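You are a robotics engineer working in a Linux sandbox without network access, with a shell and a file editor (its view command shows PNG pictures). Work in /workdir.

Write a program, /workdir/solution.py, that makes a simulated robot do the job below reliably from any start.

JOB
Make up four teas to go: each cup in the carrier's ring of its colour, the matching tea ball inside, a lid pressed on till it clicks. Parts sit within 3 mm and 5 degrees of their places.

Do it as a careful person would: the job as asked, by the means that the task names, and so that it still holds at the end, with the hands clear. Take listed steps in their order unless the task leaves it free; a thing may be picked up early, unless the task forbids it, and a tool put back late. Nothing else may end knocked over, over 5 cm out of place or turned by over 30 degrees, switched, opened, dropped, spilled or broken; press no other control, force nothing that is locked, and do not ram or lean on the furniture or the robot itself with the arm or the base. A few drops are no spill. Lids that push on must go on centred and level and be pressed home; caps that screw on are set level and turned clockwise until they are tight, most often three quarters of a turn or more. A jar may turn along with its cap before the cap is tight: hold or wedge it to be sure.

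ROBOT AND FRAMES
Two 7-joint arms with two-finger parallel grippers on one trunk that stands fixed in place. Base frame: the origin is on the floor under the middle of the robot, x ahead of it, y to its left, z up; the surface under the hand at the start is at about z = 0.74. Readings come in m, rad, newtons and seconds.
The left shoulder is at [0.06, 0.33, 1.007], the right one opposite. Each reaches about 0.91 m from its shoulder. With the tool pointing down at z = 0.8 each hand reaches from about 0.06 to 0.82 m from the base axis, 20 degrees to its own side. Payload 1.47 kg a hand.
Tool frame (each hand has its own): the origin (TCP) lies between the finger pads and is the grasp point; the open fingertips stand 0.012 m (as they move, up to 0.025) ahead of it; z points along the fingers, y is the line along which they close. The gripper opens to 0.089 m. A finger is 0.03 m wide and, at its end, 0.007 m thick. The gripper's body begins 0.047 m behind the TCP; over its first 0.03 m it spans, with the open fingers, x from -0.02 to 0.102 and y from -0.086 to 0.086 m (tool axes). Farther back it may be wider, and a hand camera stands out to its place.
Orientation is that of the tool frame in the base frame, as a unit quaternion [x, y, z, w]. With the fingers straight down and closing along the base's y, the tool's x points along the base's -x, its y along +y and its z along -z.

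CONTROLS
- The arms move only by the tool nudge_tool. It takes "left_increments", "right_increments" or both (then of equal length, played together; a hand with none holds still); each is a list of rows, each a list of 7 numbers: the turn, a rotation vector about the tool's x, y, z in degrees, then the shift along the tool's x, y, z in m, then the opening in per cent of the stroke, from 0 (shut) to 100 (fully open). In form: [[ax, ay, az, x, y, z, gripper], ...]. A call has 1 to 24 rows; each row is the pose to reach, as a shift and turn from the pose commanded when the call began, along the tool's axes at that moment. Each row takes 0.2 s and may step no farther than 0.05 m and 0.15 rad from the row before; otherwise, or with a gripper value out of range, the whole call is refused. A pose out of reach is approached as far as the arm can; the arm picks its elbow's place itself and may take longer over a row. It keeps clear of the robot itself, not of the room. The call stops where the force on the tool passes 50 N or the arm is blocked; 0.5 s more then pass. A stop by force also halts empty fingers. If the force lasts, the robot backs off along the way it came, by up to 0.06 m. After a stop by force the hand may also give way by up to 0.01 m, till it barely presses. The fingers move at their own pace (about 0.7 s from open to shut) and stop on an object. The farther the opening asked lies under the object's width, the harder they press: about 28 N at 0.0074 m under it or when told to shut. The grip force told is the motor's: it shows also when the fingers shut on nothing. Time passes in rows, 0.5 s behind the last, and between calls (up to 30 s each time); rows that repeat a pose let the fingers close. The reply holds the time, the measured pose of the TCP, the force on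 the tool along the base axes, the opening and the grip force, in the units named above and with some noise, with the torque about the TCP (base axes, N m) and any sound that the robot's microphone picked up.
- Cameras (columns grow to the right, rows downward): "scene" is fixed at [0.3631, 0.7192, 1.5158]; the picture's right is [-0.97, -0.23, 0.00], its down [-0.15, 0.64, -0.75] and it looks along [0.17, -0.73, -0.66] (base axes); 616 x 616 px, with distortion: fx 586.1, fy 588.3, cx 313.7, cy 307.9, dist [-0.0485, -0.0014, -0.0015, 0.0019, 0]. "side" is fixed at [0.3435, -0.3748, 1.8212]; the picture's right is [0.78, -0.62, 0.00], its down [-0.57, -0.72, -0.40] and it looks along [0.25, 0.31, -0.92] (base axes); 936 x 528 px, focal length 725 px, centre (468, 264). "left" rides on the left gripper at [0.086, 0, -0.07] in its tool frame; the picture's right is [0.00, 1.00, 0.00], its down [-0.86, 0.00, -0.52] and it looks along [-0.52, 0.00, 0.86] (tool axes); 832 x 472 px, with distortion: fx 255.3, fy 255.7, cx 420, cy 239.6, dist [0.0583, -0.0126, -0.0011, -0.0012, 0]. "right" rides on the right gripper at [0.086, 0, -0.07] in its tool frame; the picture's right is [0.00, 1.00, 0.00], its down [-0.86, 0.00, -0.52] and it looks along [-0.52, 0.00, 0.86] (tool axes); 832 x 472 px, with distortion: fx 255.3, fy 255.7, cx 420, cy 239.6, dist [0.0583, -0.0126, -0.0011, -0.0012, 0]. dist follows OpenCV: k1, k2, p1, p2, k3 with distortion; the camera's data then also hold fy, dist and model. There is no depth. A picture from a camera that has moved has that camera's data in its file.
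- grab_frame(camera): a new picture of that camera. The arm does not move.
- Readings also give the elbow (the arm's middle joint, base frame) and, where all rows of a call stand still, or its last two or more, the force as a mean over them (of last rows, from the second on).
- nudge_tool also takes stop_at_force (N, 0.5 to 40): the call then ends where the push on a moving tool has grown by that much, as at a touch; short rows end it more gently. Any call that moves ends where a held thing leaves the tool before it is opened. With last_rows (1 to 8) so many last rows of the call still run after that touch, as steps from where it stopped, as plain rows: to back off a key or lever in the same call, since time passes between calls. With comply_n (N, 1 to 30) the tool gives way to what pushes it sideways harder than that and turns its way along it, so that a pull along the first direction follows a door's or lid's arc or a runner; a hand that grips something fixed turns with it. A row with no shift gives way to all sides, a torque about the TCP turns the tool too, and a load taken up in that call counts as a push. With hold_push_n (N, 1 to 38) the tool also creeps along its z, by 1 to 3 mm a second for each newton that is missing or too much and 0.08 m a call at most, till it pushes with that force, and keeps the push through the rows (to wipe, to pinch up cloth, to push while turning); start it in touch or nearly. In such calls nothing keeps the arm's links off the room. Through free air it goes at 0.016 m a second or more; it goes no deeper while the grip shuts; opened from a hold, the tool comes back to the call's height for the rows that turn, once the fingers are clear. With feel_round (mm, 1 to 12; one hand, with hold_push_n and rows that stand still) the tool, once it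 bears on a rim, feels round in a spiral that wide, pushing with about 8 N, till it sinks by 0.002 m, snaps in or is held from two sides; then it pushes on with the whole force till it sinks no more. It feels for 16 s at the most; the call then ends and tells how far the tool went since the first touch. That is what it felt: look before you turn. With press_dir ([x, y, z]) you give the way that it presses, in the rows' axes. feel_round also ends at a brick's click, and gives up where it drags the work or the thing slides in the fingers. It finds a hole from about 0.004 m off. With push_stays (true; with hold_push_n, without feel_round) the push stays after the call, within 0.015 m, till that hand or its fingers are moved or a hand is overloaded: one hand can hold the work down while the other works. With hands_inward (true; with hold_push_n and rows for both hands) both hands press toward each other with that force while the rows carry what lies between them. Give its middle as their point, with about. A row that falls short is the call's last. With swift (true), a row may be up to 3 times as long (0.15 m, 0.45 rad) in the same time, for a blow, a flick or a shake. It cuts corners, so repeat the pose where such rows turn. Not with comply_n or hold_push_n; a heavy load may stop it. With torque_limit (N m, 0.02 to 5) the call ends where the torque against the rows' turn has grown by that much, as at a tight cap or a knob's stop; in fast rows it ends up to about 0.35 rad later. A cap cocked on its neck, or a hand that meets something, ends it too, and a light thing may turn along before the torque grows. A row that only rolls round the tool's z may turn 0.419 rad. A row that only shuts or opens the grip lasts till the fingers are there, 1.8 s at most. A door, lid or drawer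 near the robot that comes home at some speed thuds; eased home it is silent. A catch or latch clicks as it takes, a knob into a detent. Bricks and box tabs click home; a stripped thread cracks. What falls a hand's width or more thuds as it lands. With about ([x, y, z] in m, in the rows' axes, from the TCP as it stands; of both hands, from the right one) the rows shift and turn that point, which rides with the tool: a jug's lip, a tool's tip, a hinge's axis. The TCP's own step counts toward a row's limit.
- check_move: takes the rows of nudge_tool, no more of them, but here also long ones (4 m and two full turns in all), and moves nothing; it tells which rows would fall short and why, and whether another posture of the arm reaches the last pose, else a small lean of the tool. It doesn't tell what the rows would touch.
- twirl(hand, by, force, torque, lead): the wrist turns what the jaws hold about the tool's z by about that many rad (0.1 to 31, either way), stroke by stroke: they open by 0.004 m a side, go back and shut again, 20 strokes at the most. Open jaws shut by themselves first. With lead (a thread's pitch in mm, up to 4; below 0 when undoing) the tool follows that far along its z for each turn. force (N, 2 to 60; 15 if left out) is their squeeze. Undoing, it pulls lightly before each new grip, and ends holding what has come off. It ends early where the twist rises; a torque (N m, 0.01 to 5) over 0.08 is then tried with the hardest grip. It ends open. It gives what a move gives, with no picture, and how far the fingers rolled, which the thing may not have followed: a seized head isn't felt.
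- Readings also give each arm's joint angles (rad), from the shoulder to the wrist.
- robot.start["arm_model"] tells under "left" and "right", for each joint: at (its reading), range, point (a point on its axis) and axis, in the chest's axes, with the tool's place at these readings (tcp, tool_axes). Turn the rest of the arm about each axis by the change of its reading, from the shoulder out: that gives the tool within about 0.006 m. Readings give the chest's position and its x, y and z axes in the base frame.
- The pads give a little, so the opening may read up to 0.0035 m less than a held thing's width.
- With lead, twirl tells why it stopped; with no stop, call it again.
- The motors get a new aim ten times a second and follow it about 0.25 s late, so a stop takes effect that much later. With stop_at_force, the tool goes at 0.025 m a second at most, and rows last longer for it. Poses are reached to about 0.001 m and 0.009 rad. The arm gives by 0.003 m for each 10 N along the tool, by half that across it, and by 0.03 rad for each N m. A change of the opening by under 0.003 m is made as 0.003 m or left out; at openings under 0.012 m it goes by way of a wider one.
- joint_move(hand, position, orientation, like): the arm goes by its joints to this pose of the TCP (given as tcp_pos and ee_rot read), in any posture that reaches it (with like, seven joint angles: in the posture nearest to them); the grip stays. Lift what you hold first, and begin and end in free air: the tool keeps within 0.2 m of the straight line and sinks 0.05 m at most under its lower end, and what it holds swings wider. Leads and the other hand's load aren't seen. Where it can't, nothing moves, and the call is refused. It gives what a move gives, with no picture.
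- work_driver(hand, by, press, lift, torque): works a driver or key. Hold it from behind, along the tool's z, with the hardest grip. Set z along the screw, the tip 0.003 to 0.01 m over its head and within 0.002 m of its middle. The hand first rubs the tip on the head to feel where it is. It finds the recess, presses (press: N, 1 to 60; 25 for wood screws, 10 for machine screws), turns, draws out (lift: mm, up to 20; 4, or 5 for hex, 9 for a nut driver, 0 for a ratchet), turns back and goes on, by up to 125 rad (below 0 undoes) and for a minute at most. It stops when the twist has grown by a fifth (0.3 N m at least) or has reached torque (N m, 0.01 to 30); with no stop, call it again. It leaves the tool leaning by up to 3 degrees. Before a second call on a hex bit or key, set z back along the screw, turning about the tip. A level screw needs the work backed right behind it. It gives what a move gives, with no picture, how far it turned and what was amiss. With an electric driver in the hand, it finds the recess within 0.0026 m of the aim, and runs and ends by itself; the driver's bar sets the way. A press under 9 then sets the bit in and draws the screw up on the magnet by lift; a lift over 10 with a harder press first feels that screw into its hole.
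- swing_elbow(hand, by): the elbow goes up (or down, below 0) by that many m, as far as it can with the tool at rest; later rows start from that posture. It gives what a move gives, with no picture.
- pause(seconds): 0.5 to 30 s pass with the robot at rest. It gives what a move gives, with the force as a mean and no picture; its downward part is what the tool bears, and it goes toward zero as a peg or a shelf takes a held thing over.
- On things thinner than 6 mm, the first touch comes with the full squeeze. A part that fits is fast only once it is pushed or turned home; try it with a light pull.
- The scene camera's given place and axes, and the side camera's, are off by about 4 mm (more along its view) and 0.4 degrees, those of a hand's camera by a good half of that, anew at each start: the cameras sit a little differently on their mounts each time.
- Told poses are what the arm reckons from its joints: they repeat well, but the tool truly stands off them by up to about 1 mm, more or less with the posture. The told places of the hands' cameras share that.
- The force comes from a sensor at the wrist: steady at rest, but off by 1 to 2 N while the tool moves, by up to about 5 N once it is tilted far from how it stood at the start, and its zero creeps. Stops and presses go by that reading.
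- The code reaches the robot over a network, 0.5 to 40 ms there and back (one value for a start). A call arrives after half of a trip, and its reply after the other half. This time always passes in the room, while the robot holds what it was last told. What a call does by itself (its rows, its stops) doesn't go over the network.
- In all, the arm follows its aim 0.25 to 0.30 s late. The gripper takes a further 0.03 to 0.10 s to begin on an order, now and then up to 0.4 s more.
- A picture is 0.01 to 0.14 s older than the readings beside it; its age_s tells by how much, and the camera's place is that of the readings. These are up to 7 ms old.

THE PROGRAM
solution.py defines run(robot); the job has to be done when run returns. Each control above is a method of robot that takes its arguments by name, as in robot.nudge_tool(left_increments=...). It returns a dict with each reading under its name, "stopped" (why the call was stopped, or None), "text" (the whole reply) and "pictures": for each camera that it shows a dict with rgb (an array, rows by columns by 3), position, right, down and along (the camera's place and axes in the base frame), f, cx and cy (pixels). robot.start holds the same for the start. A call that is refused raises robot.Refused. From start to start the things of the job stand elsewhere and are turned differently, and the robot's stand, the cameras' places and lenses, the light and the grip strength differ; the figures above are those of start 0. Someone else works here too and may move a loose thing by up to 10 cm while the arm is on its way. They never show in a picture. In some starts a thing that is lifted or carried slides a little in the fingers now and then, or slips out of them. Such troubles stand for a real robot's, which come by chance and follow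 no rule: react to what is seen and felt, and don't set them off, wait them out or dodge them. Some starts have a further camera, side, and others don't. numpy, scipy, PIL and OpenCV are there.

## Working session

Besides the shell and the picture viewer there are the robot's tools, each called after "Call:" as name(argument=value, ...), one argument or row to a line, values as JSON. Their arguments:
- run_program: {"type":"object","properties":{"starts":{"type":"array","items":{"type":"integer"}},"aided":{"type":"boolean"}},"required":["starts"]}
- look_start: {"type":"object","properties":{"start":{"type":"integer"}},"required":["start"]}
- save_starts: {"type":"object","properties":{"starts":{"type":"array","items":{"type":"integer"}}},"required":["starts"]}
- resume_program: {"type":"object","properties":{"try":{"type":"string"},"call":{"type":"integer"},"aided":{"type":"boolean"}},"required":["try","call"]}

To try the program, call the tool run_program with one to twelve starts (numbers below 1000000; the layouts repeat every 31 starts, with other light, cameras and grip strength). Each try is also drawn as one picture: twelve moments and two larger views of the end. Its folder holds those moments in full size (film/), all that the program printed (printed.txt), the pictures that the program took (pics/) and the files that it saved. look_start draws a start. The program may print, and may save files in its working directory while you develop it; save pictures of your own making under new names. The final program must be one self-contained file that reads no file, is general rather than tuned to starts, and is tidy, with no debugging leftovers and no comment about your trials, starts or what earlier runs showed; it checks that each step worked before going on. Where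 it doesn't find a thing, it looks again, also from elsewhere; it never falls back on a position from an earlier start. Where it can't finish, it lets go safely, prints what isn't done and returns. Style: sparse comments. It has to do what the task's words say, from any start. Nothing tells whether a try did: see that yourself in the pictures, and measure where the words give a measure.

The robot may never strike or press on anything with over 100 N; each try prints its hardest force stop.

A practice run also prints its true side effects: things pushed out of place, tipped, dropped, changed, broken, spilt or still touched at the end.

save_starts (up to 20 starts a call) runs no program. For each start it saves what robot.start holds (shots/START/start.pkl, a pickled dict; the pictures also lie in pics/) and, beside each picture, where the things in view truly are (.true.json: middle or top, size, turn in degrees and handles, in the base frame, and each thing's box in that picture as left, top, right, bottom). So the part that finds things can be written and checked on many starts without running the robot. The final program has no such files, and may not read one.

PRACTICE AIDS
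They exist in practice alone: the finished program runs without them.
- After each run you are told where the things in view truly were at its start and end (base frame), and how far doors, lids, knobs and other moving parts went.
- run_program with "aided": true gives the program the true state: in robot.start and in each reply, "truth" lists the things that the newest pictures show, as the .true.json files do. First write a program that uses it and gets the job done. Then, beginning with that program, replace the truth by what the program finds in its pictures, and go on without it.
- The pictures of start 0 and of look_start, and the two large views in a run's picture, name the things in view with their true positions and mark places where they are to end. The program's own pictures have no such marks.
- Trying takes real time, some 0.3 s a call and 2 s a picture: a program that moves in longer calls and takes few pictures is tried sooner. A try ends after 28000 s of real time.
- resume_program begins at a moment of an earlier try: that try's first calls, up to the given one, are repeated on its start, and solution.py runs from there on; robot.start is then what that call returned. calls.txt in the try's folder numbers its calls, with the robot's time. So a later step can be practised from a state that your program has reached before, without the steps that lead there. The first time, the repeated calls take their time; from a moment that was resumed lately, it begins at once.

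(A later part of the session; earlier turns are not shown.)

View /tmp/card.png

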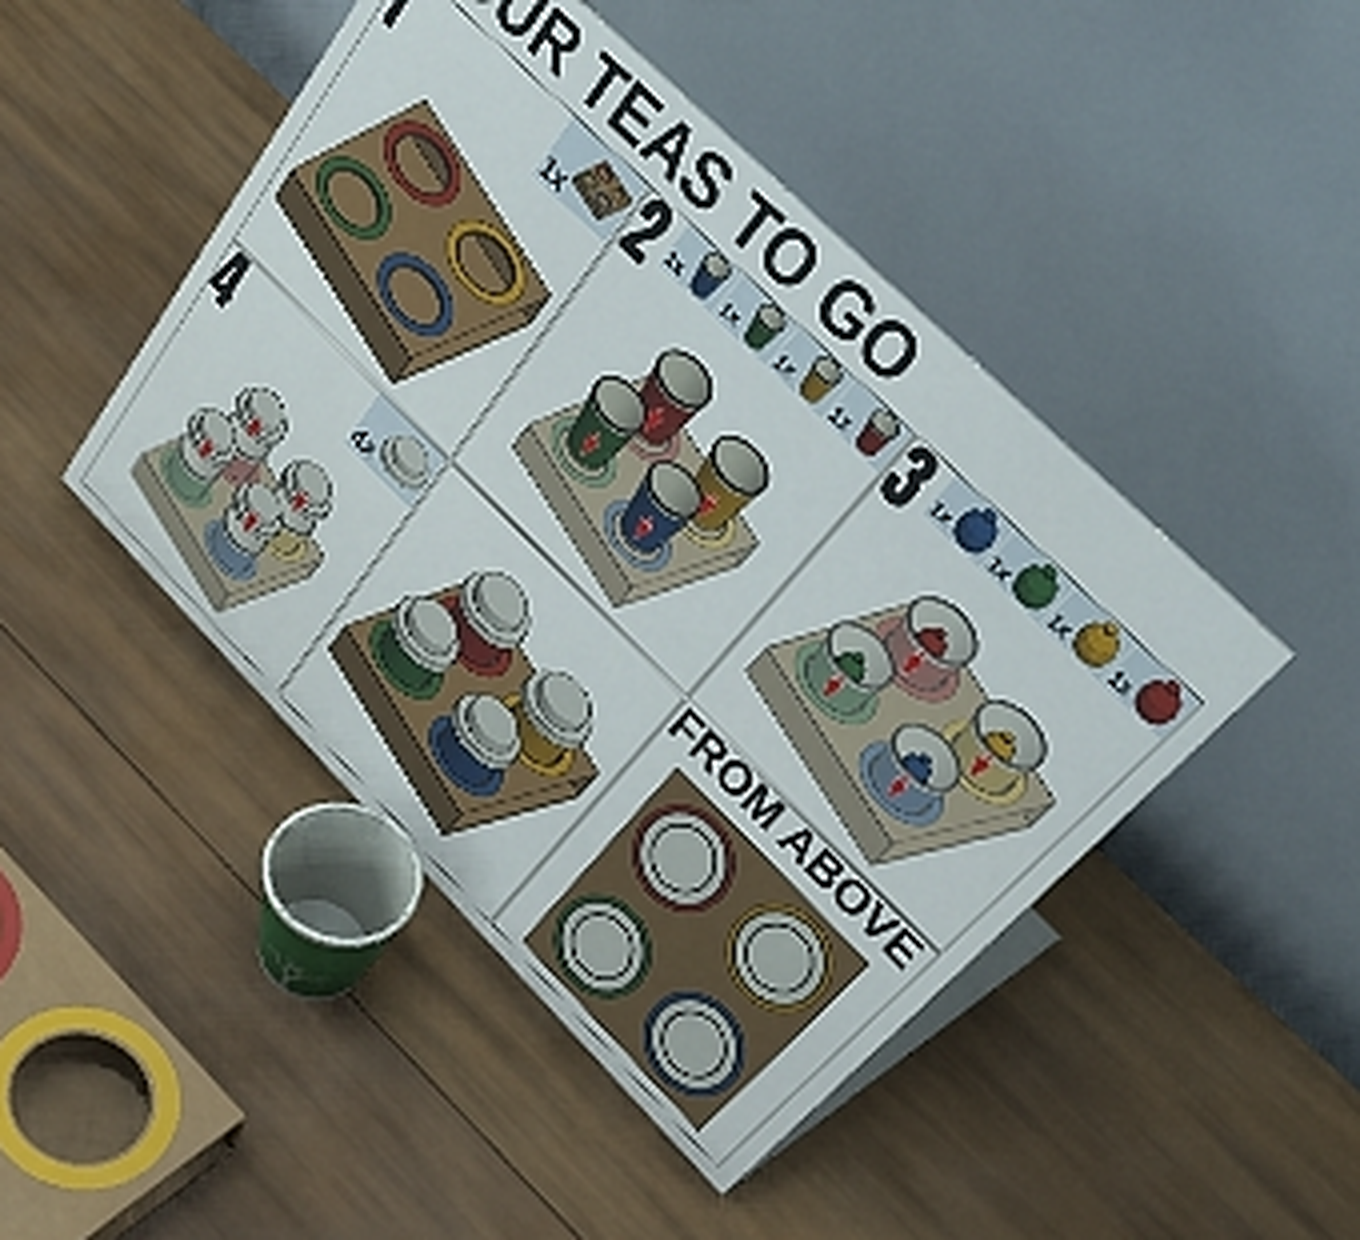

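View /tmp/m.png

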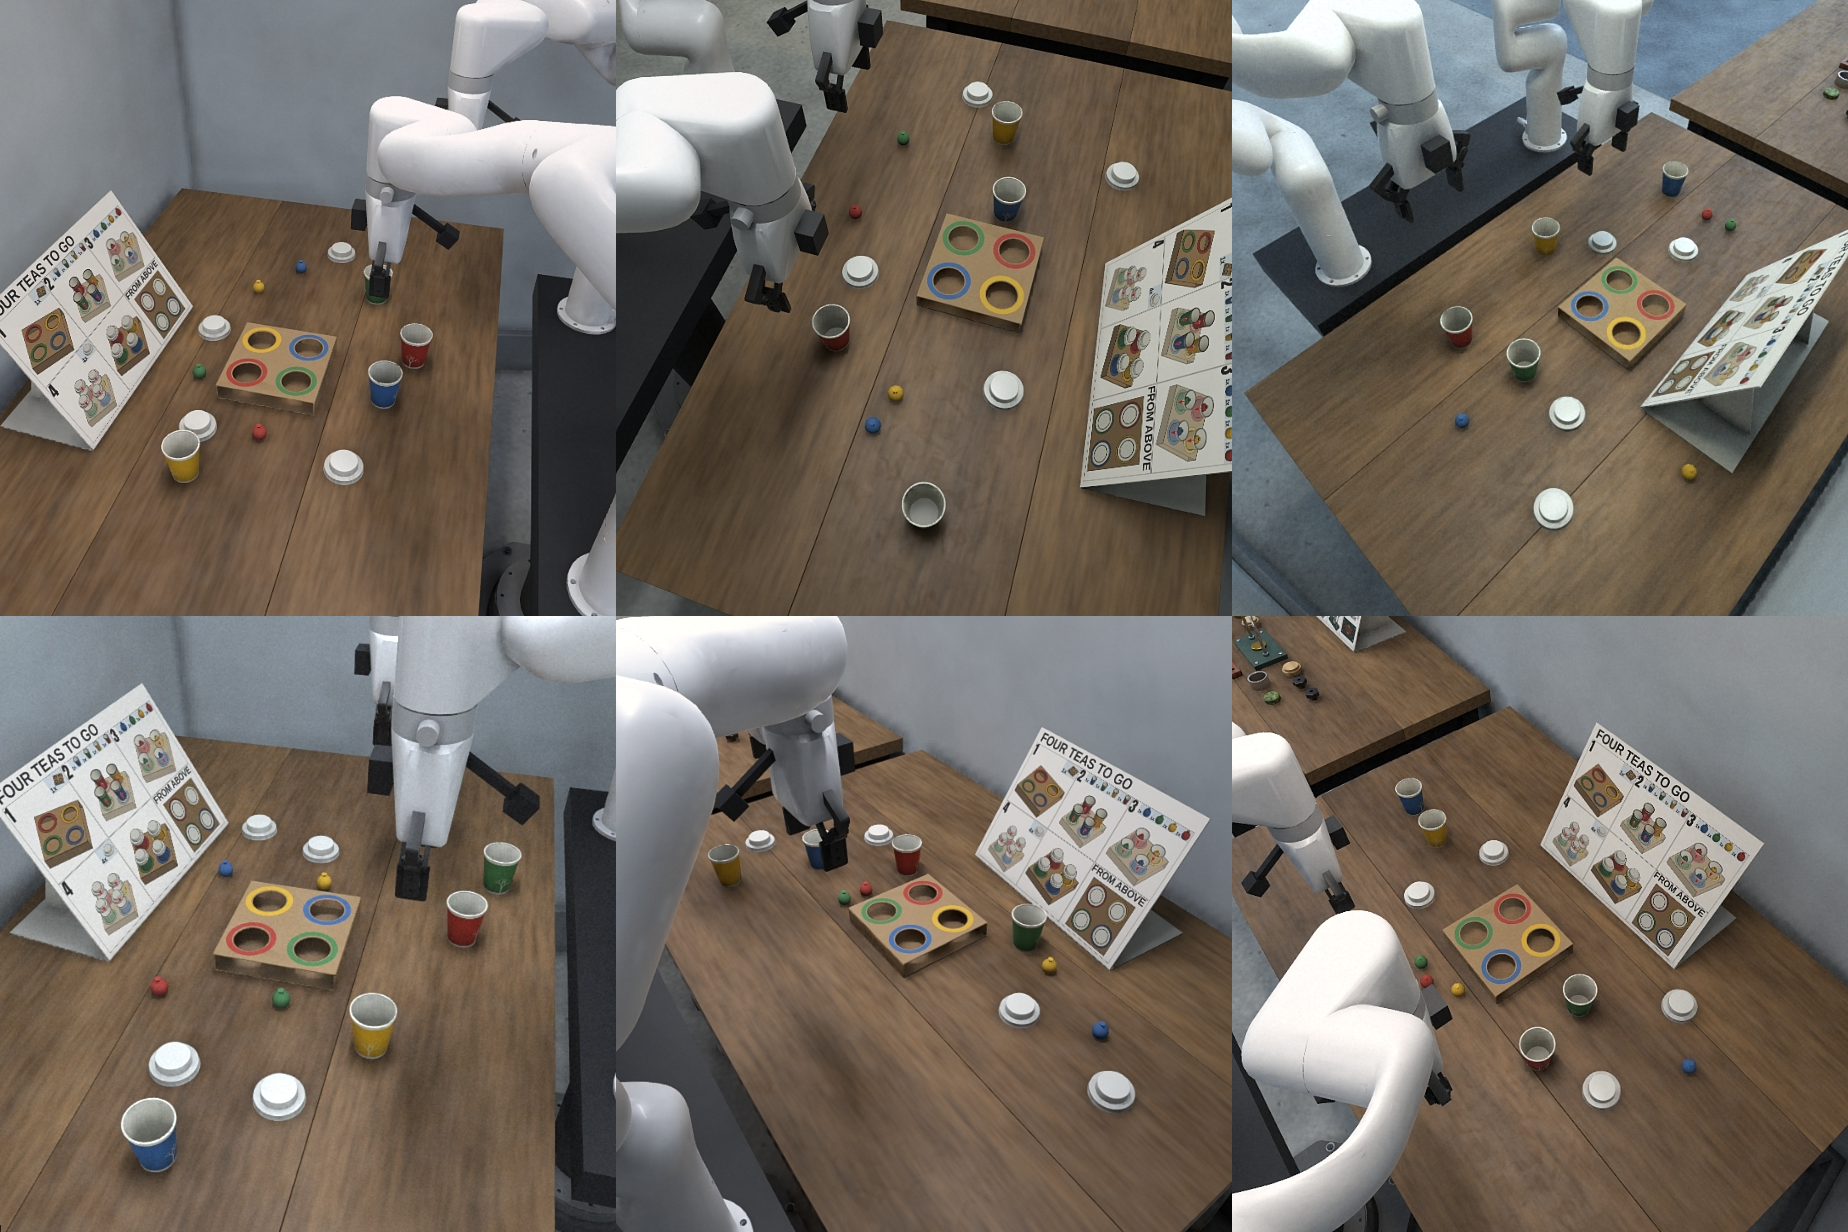

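```bash
mkdir -p /workdir/dev; cd /workdir; cat > dev/base0.py <<'E'
import numpy as np, pickle, time
from scipy.spatial.transform import Rotation as Rot
DOWN=np.diag([-1.,1,-1])
def ori(yaw=0,tilt=0,az=0):
    ax=np.array([np.sin(np.radians(az)),-np.cos(np.radians(az)),0])
    return Rot.from_rotvec(ax*np.radians(tilt)).as_matrix()@Rot.from_euler('z',yaw,degrees=True).as_matrix()@DOWN
class Arm:
    def __init__(s,robot,h):
        s.r=robot;s.h=h;s.last=robot.start;s.g=min(100,robot.start[h+'_gripper_width']/0.0887*100);s.sync()
    def sync(s):
        s.p=np.array(s.last[s.h+'_tcp_pos']);s.R=Rot.from_quat(s.last[s.h+'_ee_rot']).as_matrix()
    def go(s,p=None,R=None,g=None,step=0.04,hold=0,**kw):
        p=s.p if p is None else np.array(p,float);R=s.R if R is None else R
        if g is not None:s.g=g
        while True:
            d=s.R.T@(p-s.p);w=Rot.from_matrix(s.R.T@R).as_rotvec()
            n=max(1,int(np.ceil(max(np.linalg.norm(d)/step,np.linalg.norm(w)/0.14))))
            m=min(n,24-hold)
            rows=[[*np.degrees(w*k/n),*(d*k/n),s.g] for k in range(1,m+1)]
            if m==n: rows+=[rows[-1]]*hold
            rows=[[float(x) for x in r] for r in rows]
            s.last=s.r.nudge_tool(**{s.h+'_increments':rows},**kw)
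            s.p=s.p+s.R@d*m/n;s.R=s.R@Rot.from_rotvec(w*m/n).as_matrix()
            if s.last['stopped'] or kw:
                s.sync();break
            if m==n:break
        return s.last
    def show(s,tag=''):
        l=s.last;h=s.h
        print(tag,'t',l['time'],'p',l[h+'_tcp_pos'],'cmd',s.p.round(4),'F',l[h+'_contact_force'],'T',l[h+'_torque'],'w',l[h+'_gripper_width'],l[h+'_gripper_force'],'stop',l['stopped'],{k:v for k,v in l.items() if 'sound' in k or 'hear' in k})
E
cat dev/base0.py > solution.py; cat >> solution.py <<'E'
def run(robot):
    print([m for m in dir(robot) if not m.startswith('_')])
    print(robot.start['truth'])
    L=Arm(robot,'left');Rr=Arm(robot,'right')
    r=L.go([0.55,0.0,0.95]);print(r['text']);print(r.keys(),list(r['pictures']))
    r=robot.grab_frame(camera='left');print(r['text']);print(r.keys(),list(r['pictures']));print(r['truth'])
    r=robot.check_move(left_increments=[[0,0,0,-0.2,0,0.1,100],[0,0,0,-0.4,0,0.1,100]]);print(r)
    L.go([0.655,-0.05,0.86],ori(0));robot.grab_frame(camera='left')
    L.go([0.562,0.111,0.86]);L.go([0.562,0.111,0.79]);robot.grab_frame(camera='left')
    L.go([0.562,0.111,0.90]);L.go([0.44,0.236,0.90],ori(-90));L.go([0.44,0.236,0.79]);robot.grab_frame(camera='left')
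    L.go([0.44,0.236,0.90]);L.go([0.478,-0.023,0.90],ori(0));L.go([0.478,-0.023,0.84]);robot.grab_frame(camera='left')
    L.go([0.478,-0.023,0.95])
    for g in (100,60,35,0):
        L.go(g=g,hold=3);L.show(g);robot.grab_frame(camera='left');robot.grab_frame(camera='scene')
E
```

```text
(no output)
```

Call:
run_program(
  starts=[0],
  aided=true,
)

```text
start 0: the program ran to its end; ended at 27 s after 29 calls; force stops 0; side effects: none; picture: runs/002_start0/film.png
truly, at the start (base frame, m): red cup middle [0.669, -0.268, 0.776], turned -21.0 degrees; red tea ball middle [0.44, 0.236, 0.754], turned -98.0 degrees; yellow cup middle [0.478, -0.023, 0.776], turned -119.0 degrees; yellow tea ball middle [0.81, -0.438, 0.754], turned 157.0 degrees; green cup middle [0.833, -0.098, 0.776], turned -167.0 degrees; green tea ball middle [0.355, 0.208, 0.754], turned 143.0 degrees; blue cup middle [0.449, 0.141, 0.776], turned -112.0 degrees; blue tea ball middle [0.415, -0.173, 0.754], turned -81.0 degrees; cup lid middle [0.754, 0.338, 0.751], turned 12.0 degrees; cup lid middle [0.54, -0.338, 0.751], turned -71.0 degrees; cup lid middle [0.562, 0.111, 0.751], turned -91.0 degrees; cup lid middle [0.662, -0.392, 0.751], turned -99.0 degrees; cup carrier middle [0.655, -0.05, 0.758], turned -90.0 degrees
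truly, at the end (base frame, m): red cup middle [0.669, -0.268, 0.776], turned -21.0 degrees; red tea ball middle [0.44, 0.236, 0.754], turned -98.0 degrees; yellow cup middle [0.478, -0.023, 0.776], turned -119.0 degrees; yellow tea ball middle [0.81, -0.438, 0.754], turned 157.0 degrees; green cup middle [0.833, -0.098, 0.776], turned -167.0 degrees; green tea ball middle [0.355, 0.208, 0.754], turned 143.0 degrees; blue cup middle [0.449, 0.141, 0.776], turned -112.0 degrees; blue tea ball middle [0.415, -0.173, 0.754], turned -81.0 degrees; cup lid middle [0.754, 0.338, 0.751], turned 12.0 degrees; cup lid middle [0.54, -0.338, 0.751], turned -71.0 degrees; cup lid middle [0.562, 0.111, 0.751], turned -91.0 degrees; cup lid middle [0.662, -0.392, 0.751], turned -99.0 degrees; cup carrier middle [0.655, -0.05, 0.758], turned -90.0 degrees; leaflet middle [0.989, -0.071, 0.873], turned -92.0 degrees
rm is stretched; short by 0.063 m and 0.0 rad; no clear posture reaches the last pose from here)', 'truth': [{'name': 'red cup', 'centre': [0.669, -0.268, 0.776], 'size': [0.062, 0.062, 0.072], 'yaw': -21.0, 'tilt': 0, 'foot_top_z': [0.74, 0.812]}, {'name': 'red tea ball', 'centre': [0.44, 0.236, 0.754], 'size': [0.026, 0.026, 0.029], 'yaw': -98.0, 'tilt': 0, 'foot_top_z': [0.74, 0.769]}, {'name': 'yellow cup', 'centre': [0.478, -0.023, 0.776], 'size': [0.062, 0.062, 0.072], 'yaw': -119.0, 'tilt': 0, 'foot_top_z': [0.74, 0.812]}, {'name': 'yellow tea ball', 'centre': [0.81, -0.438, 0.754], 'size': [0.026, 0.026, 0.029], 'yaw': 157.0, 'tilt': 0, 'foot_top_z': [0.74, 0.769]}, {'name': 'green cup', 'centre': [0.833, -0.098, 0.776], 'size': [0.062, 0.062, 0.072], 'yaw': -167.0, 'tilt': 0, 'foot_top_z': [0.74, 0.812]}, {'name': 'green tea ball', 'centre': [0.355, 0.208, 0.754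], 'size': [0.026, 0.026, 0.029], 'yaw': 143.0, 'tilt': 0, 'foot_top_z': [0.74, 0.769]}, {'name': 'blue cup', 'centre': [0.449, 0.141, 0.776], 'size': [0.062, 0.062, 0.072], 'yaw': -112.0, 'tilt': 0, 'foot_top_z': [0.74, 0.812]}, {'name': 'blue tea ball', 'centre': [0.415, -0.173, 0.754], 'size': [0.026, 0.026, 0.029], 'yaw': -81.0, 'tilt': 0, 'foot_top_z': [0.74, 0.769]}, {'name': 'cup lid', 'centre': [0.754, 0.338, 0.751], 'size': [0.069, 0.069, 0.022], 'yaw': 12.0, 'tilt': 0, 'foot_top_z': [0.74, 0.762]}, {'name': 'cup lid', 'centre': [0.54, -0.338, 0.751], 'size': [0.069, 0.069, 0.022], 'yaw': -71.0, 'tilt': 0, 'foot_top_z': [0.74, 0.762]}, {'name': 'cup lid', 'centre': [0.562, 0.111, 0.751], 'size': [0.069, 0.069, 0.022], 'yaw': -91.0, 'tilt': 0, 'foot_top_z': [0.74, 0.762]}, {'name': 'cup lid', 'centre': [0.662, -0.392, 0.751], 'size': [0.069, 0.069, 0.022], 'yaw': -99.0, 'tilt': 0, 'foot_top_z': [0.74, 0.762]}, {'name': 'cup carrier', 'centre': [0.655, -0.05, 0.758], 'size': [0.188, 0.188, 0.036], 'yaw': -90.0, 'tilt': 0, 'foot_top_z': [0.74, 0.776]}], 'pictures': {}}
100 t 21.2 p [0.6088, -0.018, 1.052] cmd [ 0.478 -0.023  0.95 ] F [-0.2, 0.3, -0.1] T [-0.04, -0.03, 0.01] w 0.0887 0.1 stop None {}
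60 t 23.1 p [0.6088, -0.018, 1.052] cmd [ 0.478 -0.023  0.95 ] F [-0.1, 0.1, -0.1] T [-0.01, -0.01, 0.01] w 0.0527 0.0 stop None {}
35 t 24.7 p [0.6088, -0.018, 1.052] cmd [ 0.478 -0.023  0.95 ] F [-0.3, 0.3, -0.1] T [-0.03, -0.04, 0.01] w 0.0307 0.0 stop None {}
0 t 26.5 p [0.6088, -0.018, 1.052] cmd [ 0.478 -0.023  0.95 ] F [-0.2, 0.2, 0.0] T [-0.01, -0.03, 0.01] w 0.0 22.6 stop None {}
```

```bash
cd /workdir; ls -R runs/002_start0 | head -80; cat runs/002_start0/calls.txt | cut -c1-200; cut -c1-900 runs/002_start0/printed.txt
```

```text
runs/002_start0:
calls.txt
film
film.png
pics
printed.txt
solution.py

runs/002_start0/film:
00_0s.png
01_6s.png
02_6s.png
03_12s.png
04_17s.png
05_21s.png
06_21s.png
07_23s.png
08_25s.png
09_27s.png
10_27s.png
11_27s.png

runs/002_start0/pics:
000_left.json
000_left.png
000_right.json
000_right.png
000_scene.json
000_scene.png
000_side.json
000_side.png
002_left.json
002_left.png
005_left.json
005_left.png
009_left.json
009_left.png
014_left.json
014_left.png
019_left.json
019_left.png
022_left.json
022_left.png
023_scene.json
023_scene.png
025_left.json
025_left.png
026_scene.json
026_scene.png
028_left.json
028_left.png
029_scene.json
029_scene.png
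031_left.json
031_left.png
032_scene.json
032_scene.png
1 1.3 s nudge_tool
2 1.4 s grab_frame
3 1.4 s check_move
4 3.5 s nudge_tool
5 3.5 s grab_frame
6 5.9 s nudge_tool
7 7.6 s nudge_tool
8 7.6 s grab_frame
9 8.8 s nudge_tool
10 11.6 s nudge_tool
11 12.3 s nudge_tool
12 12.4 s grab_frame
13 14.3 s nudge_tool
14 17.5 s nudge_tool
15 18.4 s nudge_tool
16 18.4 s grab_frame
17 19.7 s nudge_tool
18 21.2 s nudge_tool
19 21.3 s grab_frame
20 21.3 s grab_frame
21 23.1 s nudge_tool
22 23.1 s grab_frame
23 23.1 s grab_frame
24 24.7 s nudge_tool
25 24.7 s grab_frame
26 24.7 s grab_frame
27 26.5 s nudge_tool
28 26.5 s grab_frame
29 26.5 s grab_frame
['Refused', 'start']
[{'name': 'red cup', 'centre': [0.669, -0.268, 0.776], 'size': [0.062, 0.062, 0.072], 'yaw': -21.0, 'tilt': 0, 'foot_top_z': [0.74, 0.812]}, {'name': 'red tea ball', 'centre': [0.44, 0.236, 0.754], 'size': [0.026, 0.026, 0.029], 'yaw': -98.0, 'tilt': 0, 'foot_top_z': [0.74, 0.769]}, {'name': 'yellow cup', 'centre': [0.478, -0.023, 0.776], 'size': [0.062, 0.062, 0.072], 'yaw': -119.0, 'tilt': 0, 'foot_top_z': [0.74, 0.812]}, {'name': 'yellow tea ball', 'centre': [0.81, -0.438, 0.754], 'size': [0.026, 0.026, 0.029], 'yaw': 157.0, 'tilt': 0, 'foot_top_z': [0.74, 0.769]}, {'name': 'green cup', 'centre': [0.833, -0.098, 0.776], 'size': [0.062, 0.062, 0.072], 'yaw': -167.0, 'tilt': 0, 'foot_top_z': [0.74, 0.812]}, {'name': 'green tea ball', 'centre': [0.355, 0.208, 0.754], 'size': [0.026, 0.026, 0.029], 'yaw': 143.0, 'tilt': 0, 'foot_top_z': [0.74, 0.769]}, {'name': 'blue cup', 'centre': [0.44
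time: 1.3
left_tcp_pos: [0.5493, 0.0008, 0.9488]
left_ee_rot: [0.0, 1.0, 0.001, -0.002]
left_contact_force: [-0.2, 0.1, -0.6]
left_torque: [-0.01, -0.02, 0.01]
left_gripper_width: 0.0887
left_gripper_force: 0.0
left_joint angles: [0.428, 0.429, 0.206, 1.532, -0.091, 1.192, -2.492]
left_elbow: [0.209, 0.2499, 1.252]
right_tcp_pos: [0.487, -0.4357, 0.986]
right_ee_rot: [0.0, 1.0, -0.001, 0.0]
right_contact_force: [0.1, 0.1, 0.0]
right_torque: [-0.01, 0.02, 0.02]
right_gripper_width: 0.0887
right_gripper_force: 0.0
right_joint angles: [-1.086, -0.162, 0.799, 2.107, 0.126, 1.15, 2.798]
right_elbow: [0.0881, -0.3028, 1.3021]
left joints allow a turn about the tool's z of: [0.698, -6.109]
chest position: [0.0, -0.0001, 1.0071]
chest axes: [[1.0, -0.0001, 0.0], [0.0001, 1.0, 0.0], [0.0, 0.0, 1.0]]
dict_keys(['stopped', 'text', 'time', 'left_tcp_pos', 'left_ee_rot', 'left_contact_force', 'left_torque', 'left_gripper_width', 'left_gripper_force', 'left_joint angles', 'left_elbow', 'right_tcp_pos', 'right_ee_rot', 'right_contact_force', 'right_torque', 'right_gripper_width', 'right_gripper_force', 'right_joint angles', 'right_elbow', "left joints allow a turn about the tool's z of", 'chest position', 'chest axes', 'truth', 'pictures']) []
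taken
dict_keys(['stopped', 'text', 'taken', 'truth', 'pictures']) ['left']
[{'name': 'red cup', 'centre': [0.669, -0.268, 0.776], 'size': [0.062, 0.062, 0.072], 'yaw': -21.0, 'tilt': 0, 'foot_top_z': [0.74, 0.812]}, {'name': 'red tea ball', 'centre': [0.44, 0.236, 0.754], 'size': [0.026, 0.026, 0.029], 'yaw': -98.0, 'tilt': 0, 'foot_top_z': [0.74, 0.769]}, {'name': 'yellow cup', 'centre': [0.478, -0.023, 0.776], 'size': [0.062, 0.062, 0.072], 'yaw': -119.0, 'tilt': 0, 'foot_top_z': [0.74, 0.812]}, {'name': 'yellow tea ball', 'centre': [0.81, -0.438, 0.754], 'size': [0.026, 0.026, 0.029], 'yaw': 157.0, 'tilt': 0, 'foot_top_z': [0.74, 0.769]}, {'name': 'green cup', 'centre': [0.833, -0.098, 0.776], 'size': [0.062, 0.062, 0.072], 'yaw': -167.0, 'tilt': 0, 'foot_top_z': [0.74, 0.812]}, {'name': 'green tea ball', 'centre': [0.355, 0.208, 0.754], 'size': [0.026, 0.026, 0.029], 'yaw': 143.0, 'tilt': 0, 'foot_top_z': [0.74, 0.769]}, {'name': 'blue cup', 'centre': [0.44
{'stopped': None, 'text': 'left hand would fall short: row 1, 2 (row 1: the arm is stretched; short by 0.063 m and 0.0 rad; no clear posture reaches the last pose from here)', 'left hand would fall short': 'row 1, 2 (row 1: the arm is stretched; short by 0.063 m and 0.0 rad; no clear posture reaches the last pose from here)', 'truth': [{'name': 'red cup', 'centre': [0.669, -0.268, 0.776], 'size': [0.062, 0.062, 0.072], 'yaw': -21.0, 'tilt': 0, 'foot_top_z': [0.74, 0.812]}, {'name': 'red tea ball', 'centre': [0.44, 0.236, 0.754], 'size': [0.026, 0.026, 0.029], 'yaw': -98.0, 'tilt': 0, 'foot_top_z': [0.74, 0.769]}, {'name': 'yellow cup', 'centre': [0.478, -0.023, 0.776], 'size': [0.062, 0.062, 0.072], 'yaw': -119.0, 'tilt': 0, 'foot_top_z': [0.74, 0.812]}, {'name': 'yellow tea ball', 'centre': [0.81, -0.438, 0.754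], 'size': [0.026, 0.026, 0.029], 'yaw': 157.0, 'tilt': 0, 'foot_top_z': [0.7
100 t 21.2 p [0.6088, -0.018, 1.052] cmd [ 0.478 -0.023  0.95 ] F [-0.2, 0.3, -0.1] T [-0.04, -0.03, 0.01] w 0.0887 0.1 stop None {}
60 t 23.1 p [0.6088, -0.018, 1.052] cmd [ 0.478 -0.023  0.95 ] F [-0.1, 0.1, -0.1] T [-0.01, -0.01, 0.01] w 0.0527 0.0 stop None {}
35 t 24.7 p [0.6088, -0.018, 1.052] cmd [ 0.478 -0.023  0.95 ] F [-0.3, 0.3, -0.1] T [-0.03, -0.04, 0.01] w 0.0307 0.0 stop None {}
0 t 26.5 p [0.6088, -0.018, 1.052] cmd [ 0.478 -0.023  0.95 ] F [-0.2, 0.2, 0.0] T [-0.01, -0.03, 0.01] w 0.0 22.6 stop None {}
```

View /workdir/runs/002_start0/film.png

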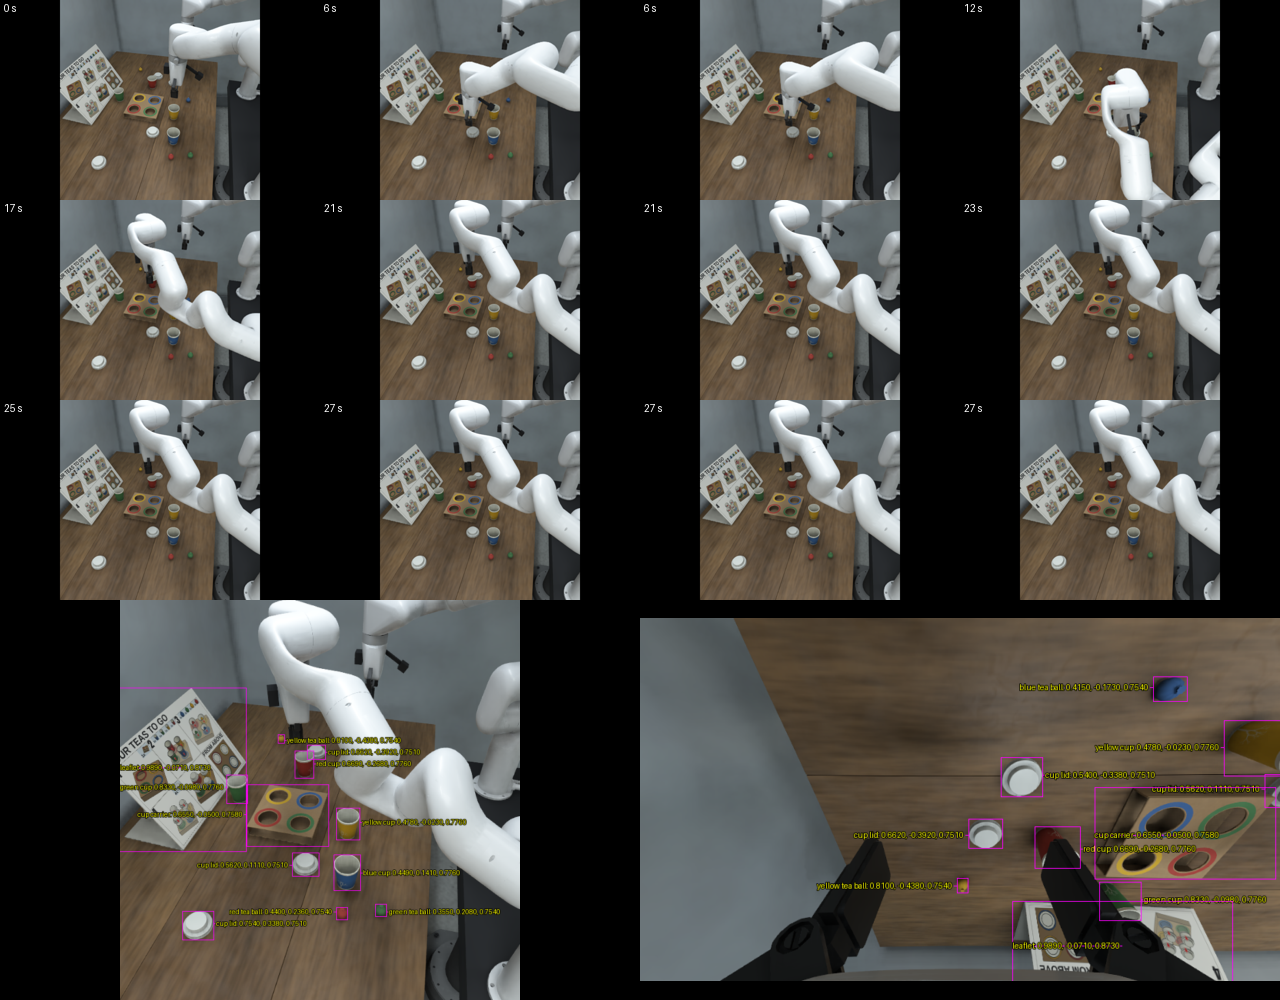

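```bash
cd /workdir; python3 -c "
from PIL import Image
W=Image.new('RGB',(832*2,472*3))
for i,n in enumerate(['002','005','009','025','028','031']):
    W.paste(Image.open(f'runs/002_start0/pics/{n}_left.png'),(832*(i%2),472*(i//2)))
W.save('/tmp/m.png')
"
```

```text
(no output)
```

View /tmp/m.png

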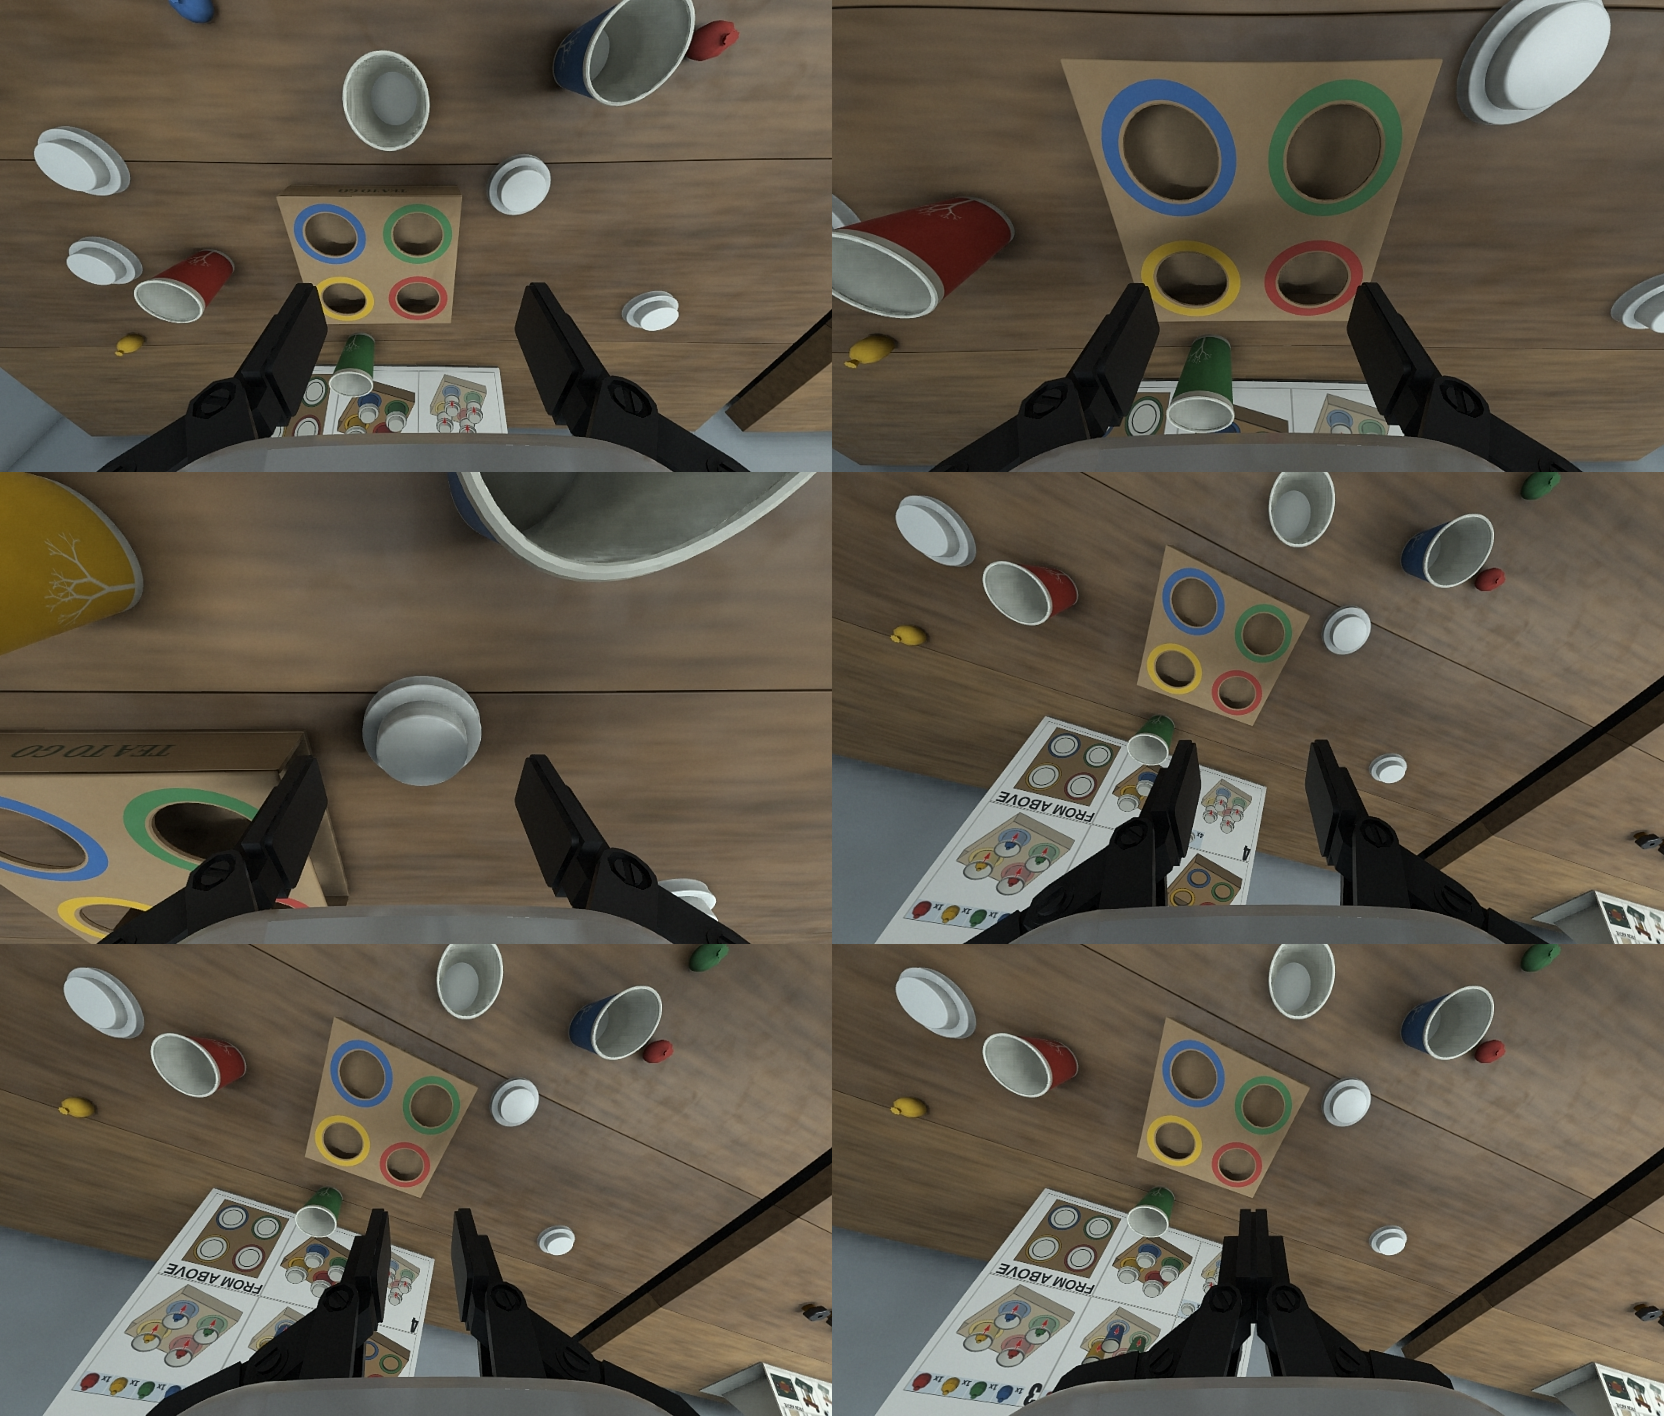

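```bash
cd /workdir; cat > dev/cam0.py <<'E'
import numpy as np, json, cv2
from PIL import Image
def load(path):
    d=json.load(open(path+'.json'));d['rgb']=np.array(Image.open(path+'.png').convert('RGB'));return d
class Cam:
    def __init__(s,p):
        s.rgb=p['rgb'];s.o=np.array(p['position'],float);M=np.array([p['right'],p['down'],p['along']],float)
        u,_,vt=np.linalg.svd(M);s.M=u@vt
        s.K=np.array([[p['f'],0,p['cx']],[0,p.get('fy',p['f']),p['cy']],[0,0,1.]]);s.d=np.array(p.get('dist',[0]*5),float)
    def proj(s,P):
        c=(np.asarray(P,float)-s.o)@s.M.T;x=c[...,0]/c[...,2];y=c[...,1]/c[...,2];r=x*x+y*y;k1,k2,p1,p2,k3=s.d
        f=1+k1*r+k2*r*r+k3*r**3
        return np.stack([(x*f+2*p1*x*y+p2*(r+2*x*x))*s.K[0,0]+s.K[0,2],(y*f+p1*(r+2*y*y)+2*p2*x*y)*s.K[1,1]+s.K[1,2]],-1)
    def ray(s,uv):
        n=cv2.undistortPointsIter(np.array(uv,float).reshape(-1,1,2),s.K,s.d,None,None,(3,50,1e-9)).reshape(-1,2)
        return np.c_[n,np.ones(len(n))]@s.M
    def at(s,uv,z,ax=2):
        r=s.ray(uv);return s.o+r*((z-s.o[ax])/r[:,ax])[:,None]
    def top(s,c,half,z,res):
        g=np.arange(-half,half,res);X,Y=np.meshgrid(c[0]-g,c[1]-g,indexing='ij')
        uv=s.proj(np.stack([X,Y,np.full_like(X,z)],-1)).astype(np.float32)
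        return cv2.remap(s.rgb,uv[...,0],uv[...,1],cv2.INTER_CUBIC)
def circ(c,r,z,n=90):
    a=np.linspace(0,2*np.pi,n,endpoint=False);return np.c_[c[0]+r*np.cos(a),c[1]+r*np.sin(a),np.full(n,z)]
E
cat > /tmp/a.py <<'E'
import sys;sys.path.insert(0,'/workdir/dev')
from cam0 import *
P='/workdir/runs/002_start0/pics/'
c=Cam(load(P+'005_left'))
t=c.top([0.655,-0.05],0.1,0.776,0.0002)
for i in range(0,1000,50):
    cv2.line(t,(i,0),(i,999),(255,255,255) if i==500 else (0,0,0),1);cv2.line(t,(0,i),(999,i),(255,255,255) if i==500 else (0,0,0),1)
def crop(name,box,s):
    c=Cam(load(P+name));return cv2.resize(c.rgb[box[1]:box[3],box[0]:box[2]],None,fx=s,fy=s,interpolation=cv2.INTER_CUBIC)
W=np.zeros((1000,1800,3),np.uint8);W[:,:1000]=t
a=crop('009_left',(350,195,510,325),5)[:600];W[:600,1000:1800]=a
a=crop('005_left',(0,325,80,375),8);W[600:,1000:1640]=a
Image.fromarray(W).save('/tmp/m.png')
E
python3 /tmp/a.py
```

```text
(no output)
```

View /tmp/m.png

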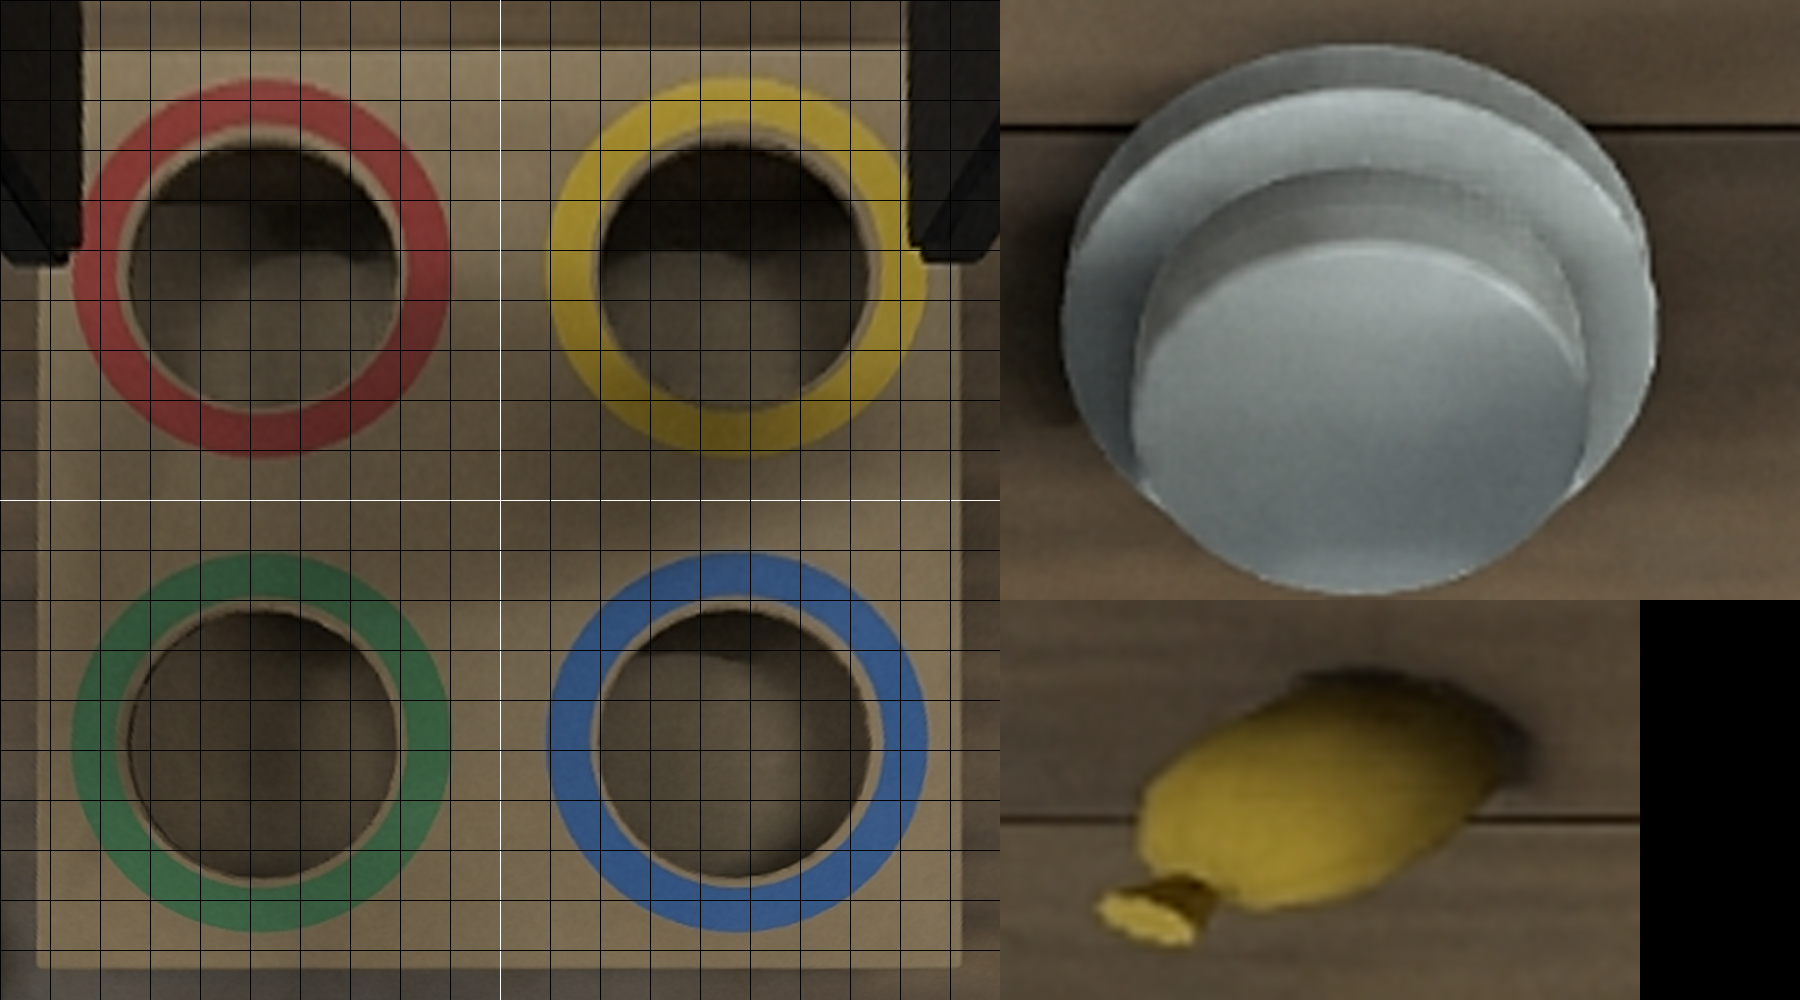

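```bash
cd /workdir; cat > dev/base1.py <<'E'
import numpy as np, pickle, time
from scipy.spatial.transform import Rotation as Rot
def rv(v): return Rot.from_rotvec(v).as_matrix()
def log(R): return Rot.from_matrix(R).as_rotvec()
DOWN=np.diag([-1.,1,-1])
def ori(yaw=0,tilt=0):
    "tilt>0: fingers lean toward the camera's side"
    return rv([0,0,np.radians(yaw)])@DOWN@rv([0,np.radians(tilt),0])
class Arm:
    def __init__(s,robot,h):
        s.r=robot;s.h=h;s.last=robot.start;s.g=min(100,robot.start[h+'_gripper_width']/0.0887*100)
        s.sh=np.array([0.06,0.33 if h=='left' else -0.33])
        s.sync()
    def sync(s):
        s.p=np.array(s.last[s.h+'_tcp_pos']);s.R=Rot.from_quat(s.last[s.h+'_ee_rot']).as_matrix();s.q=np.array(s.last[s.h+'_joint angles'])
    def az(s,p): return np.degrees(np.arctan2(p[1]-s.sh[1],p[0]-s.sh[0]))
    def state(s):
        y=s.R[:,1];yaw=np.degrees(np.arctan2(-y[0],y[1]))
        psi=180+np.degrees(s.q[6])*(1 if s.h=='left' else -1)
        yaw+=360*np.round((psi+s.az(s.p)-yaw)/360)
        t=np.degrees(log(ori(yaw).T@s.R)[1])
        return yaw,t
    def go(s,p=None,yaw=None,tilt=None,g=None,step=0.04,hold=0,**kw):
        y0,t0=s.state();p0=s.p.copy()
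        p=p0 if p is None else np.array(p,float);yaw=y0 if yaw is None else yaw;tilt=t0 if tilt is None else tilt
        if g is not None:s.g=g
        n=max(1,int(np.ceil(max(np.linalg.norm(p-p0)/step,np.radians(np.hypot(yaw-y0,tilt-t0))/0.125))))
        poses=[(p0+(p-p0)*k/n,ori(y0+(yaw-y0)*k/n,t0+(tilt-t0)*k/n)) for k in range(1,n+1)]
        poses+=[poses[-1]]*hold
        while poses:
            rows=[[float(x) for x in (*np.degrees(log(s.R.T@R)),*(s.R.T@(P-s.p)),s.g)] for P,R in poses[:24]]
            poses=poses[24:]
            s.last=s.r.nudge_tool(**{s.h+'_increments':rows},**kw);s.sync()
            if s.last['stopped']:break
        s.err=s.p-p
        return s.last
    def show(s,tag=''):
        l=s.last;h=s.h
        std=('stopped','text','time','truth','pictures','chest')
        print(tag,'t',l['time'],'p',l[h+'_tcp_pos'],'err',(s.err*1000).round(1),'yt',np.round(s.state(),1),'F',l[h+'_contact_force'],'T',l[h+'_torque'],'w',l[h+'_gripper_width'],l[h+'_gripper_force'],'q',s.q.round(2),'stop',l['stopped'],{k:v for k,v in l.items() if not k.startswith(std+('left_','right_')) and 'allow' not in k})
def truth(robot,cam,name):
    r=robot.grab_frame(camera=cam)
    print('   truth',[(t['name'],t['centre'],t['yaw'],t['tilt']) for t in r['truth'] if name in t['name']])
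E
cat dev/base1.py > solution.py; cat >> solution.py <<'E'
def run(robot):
    L=Arm(robot,'left');R=Arm(robot,'right')
    L.go([0.45,0.10,0.95],yaw=180-30);L.show()
    L.go(hold=2);L.show()
    R.go([0.45,-0.35,0.95],yaw=180);R.show()
    # ball from the side, low
    R.go([0.415+0.0,-0.173-0.02,0.90],yaw=90);R.show()
    R.go([0.415+0.0,-0.173,0.785],yaw=90,tilt=0);R.show();robot.grab_frame(camera='right')
    R.go([0.415+0.0,-0.173,0.90]);R.go([0.54,-0.338,0.90],yaw=60);R.go([0.54,-0.338,0.78]);R.show();robot.grab_frame(camera='right')
    R.go([0.54,-0.338,0.95]);
    # look at the other gripper
    L.go([0.50,0.03,0.95],yaw=90,tilt=0);L.show()
    R.go([0.50,-0.12,0.98],yaw=90,tilt=-30);R.show()
    for g in (100,55,30,10,0):
        L.go(g=g,hold=3);L.show(g);robot.grab_frame(camera='right');
    L.go(yaw=180,g=30);L.show();robot.grab_frame(camera='right')
    for c in ('scene','side'):robot.grab_frame(camera=c)
E
```

```text
(no output)
```

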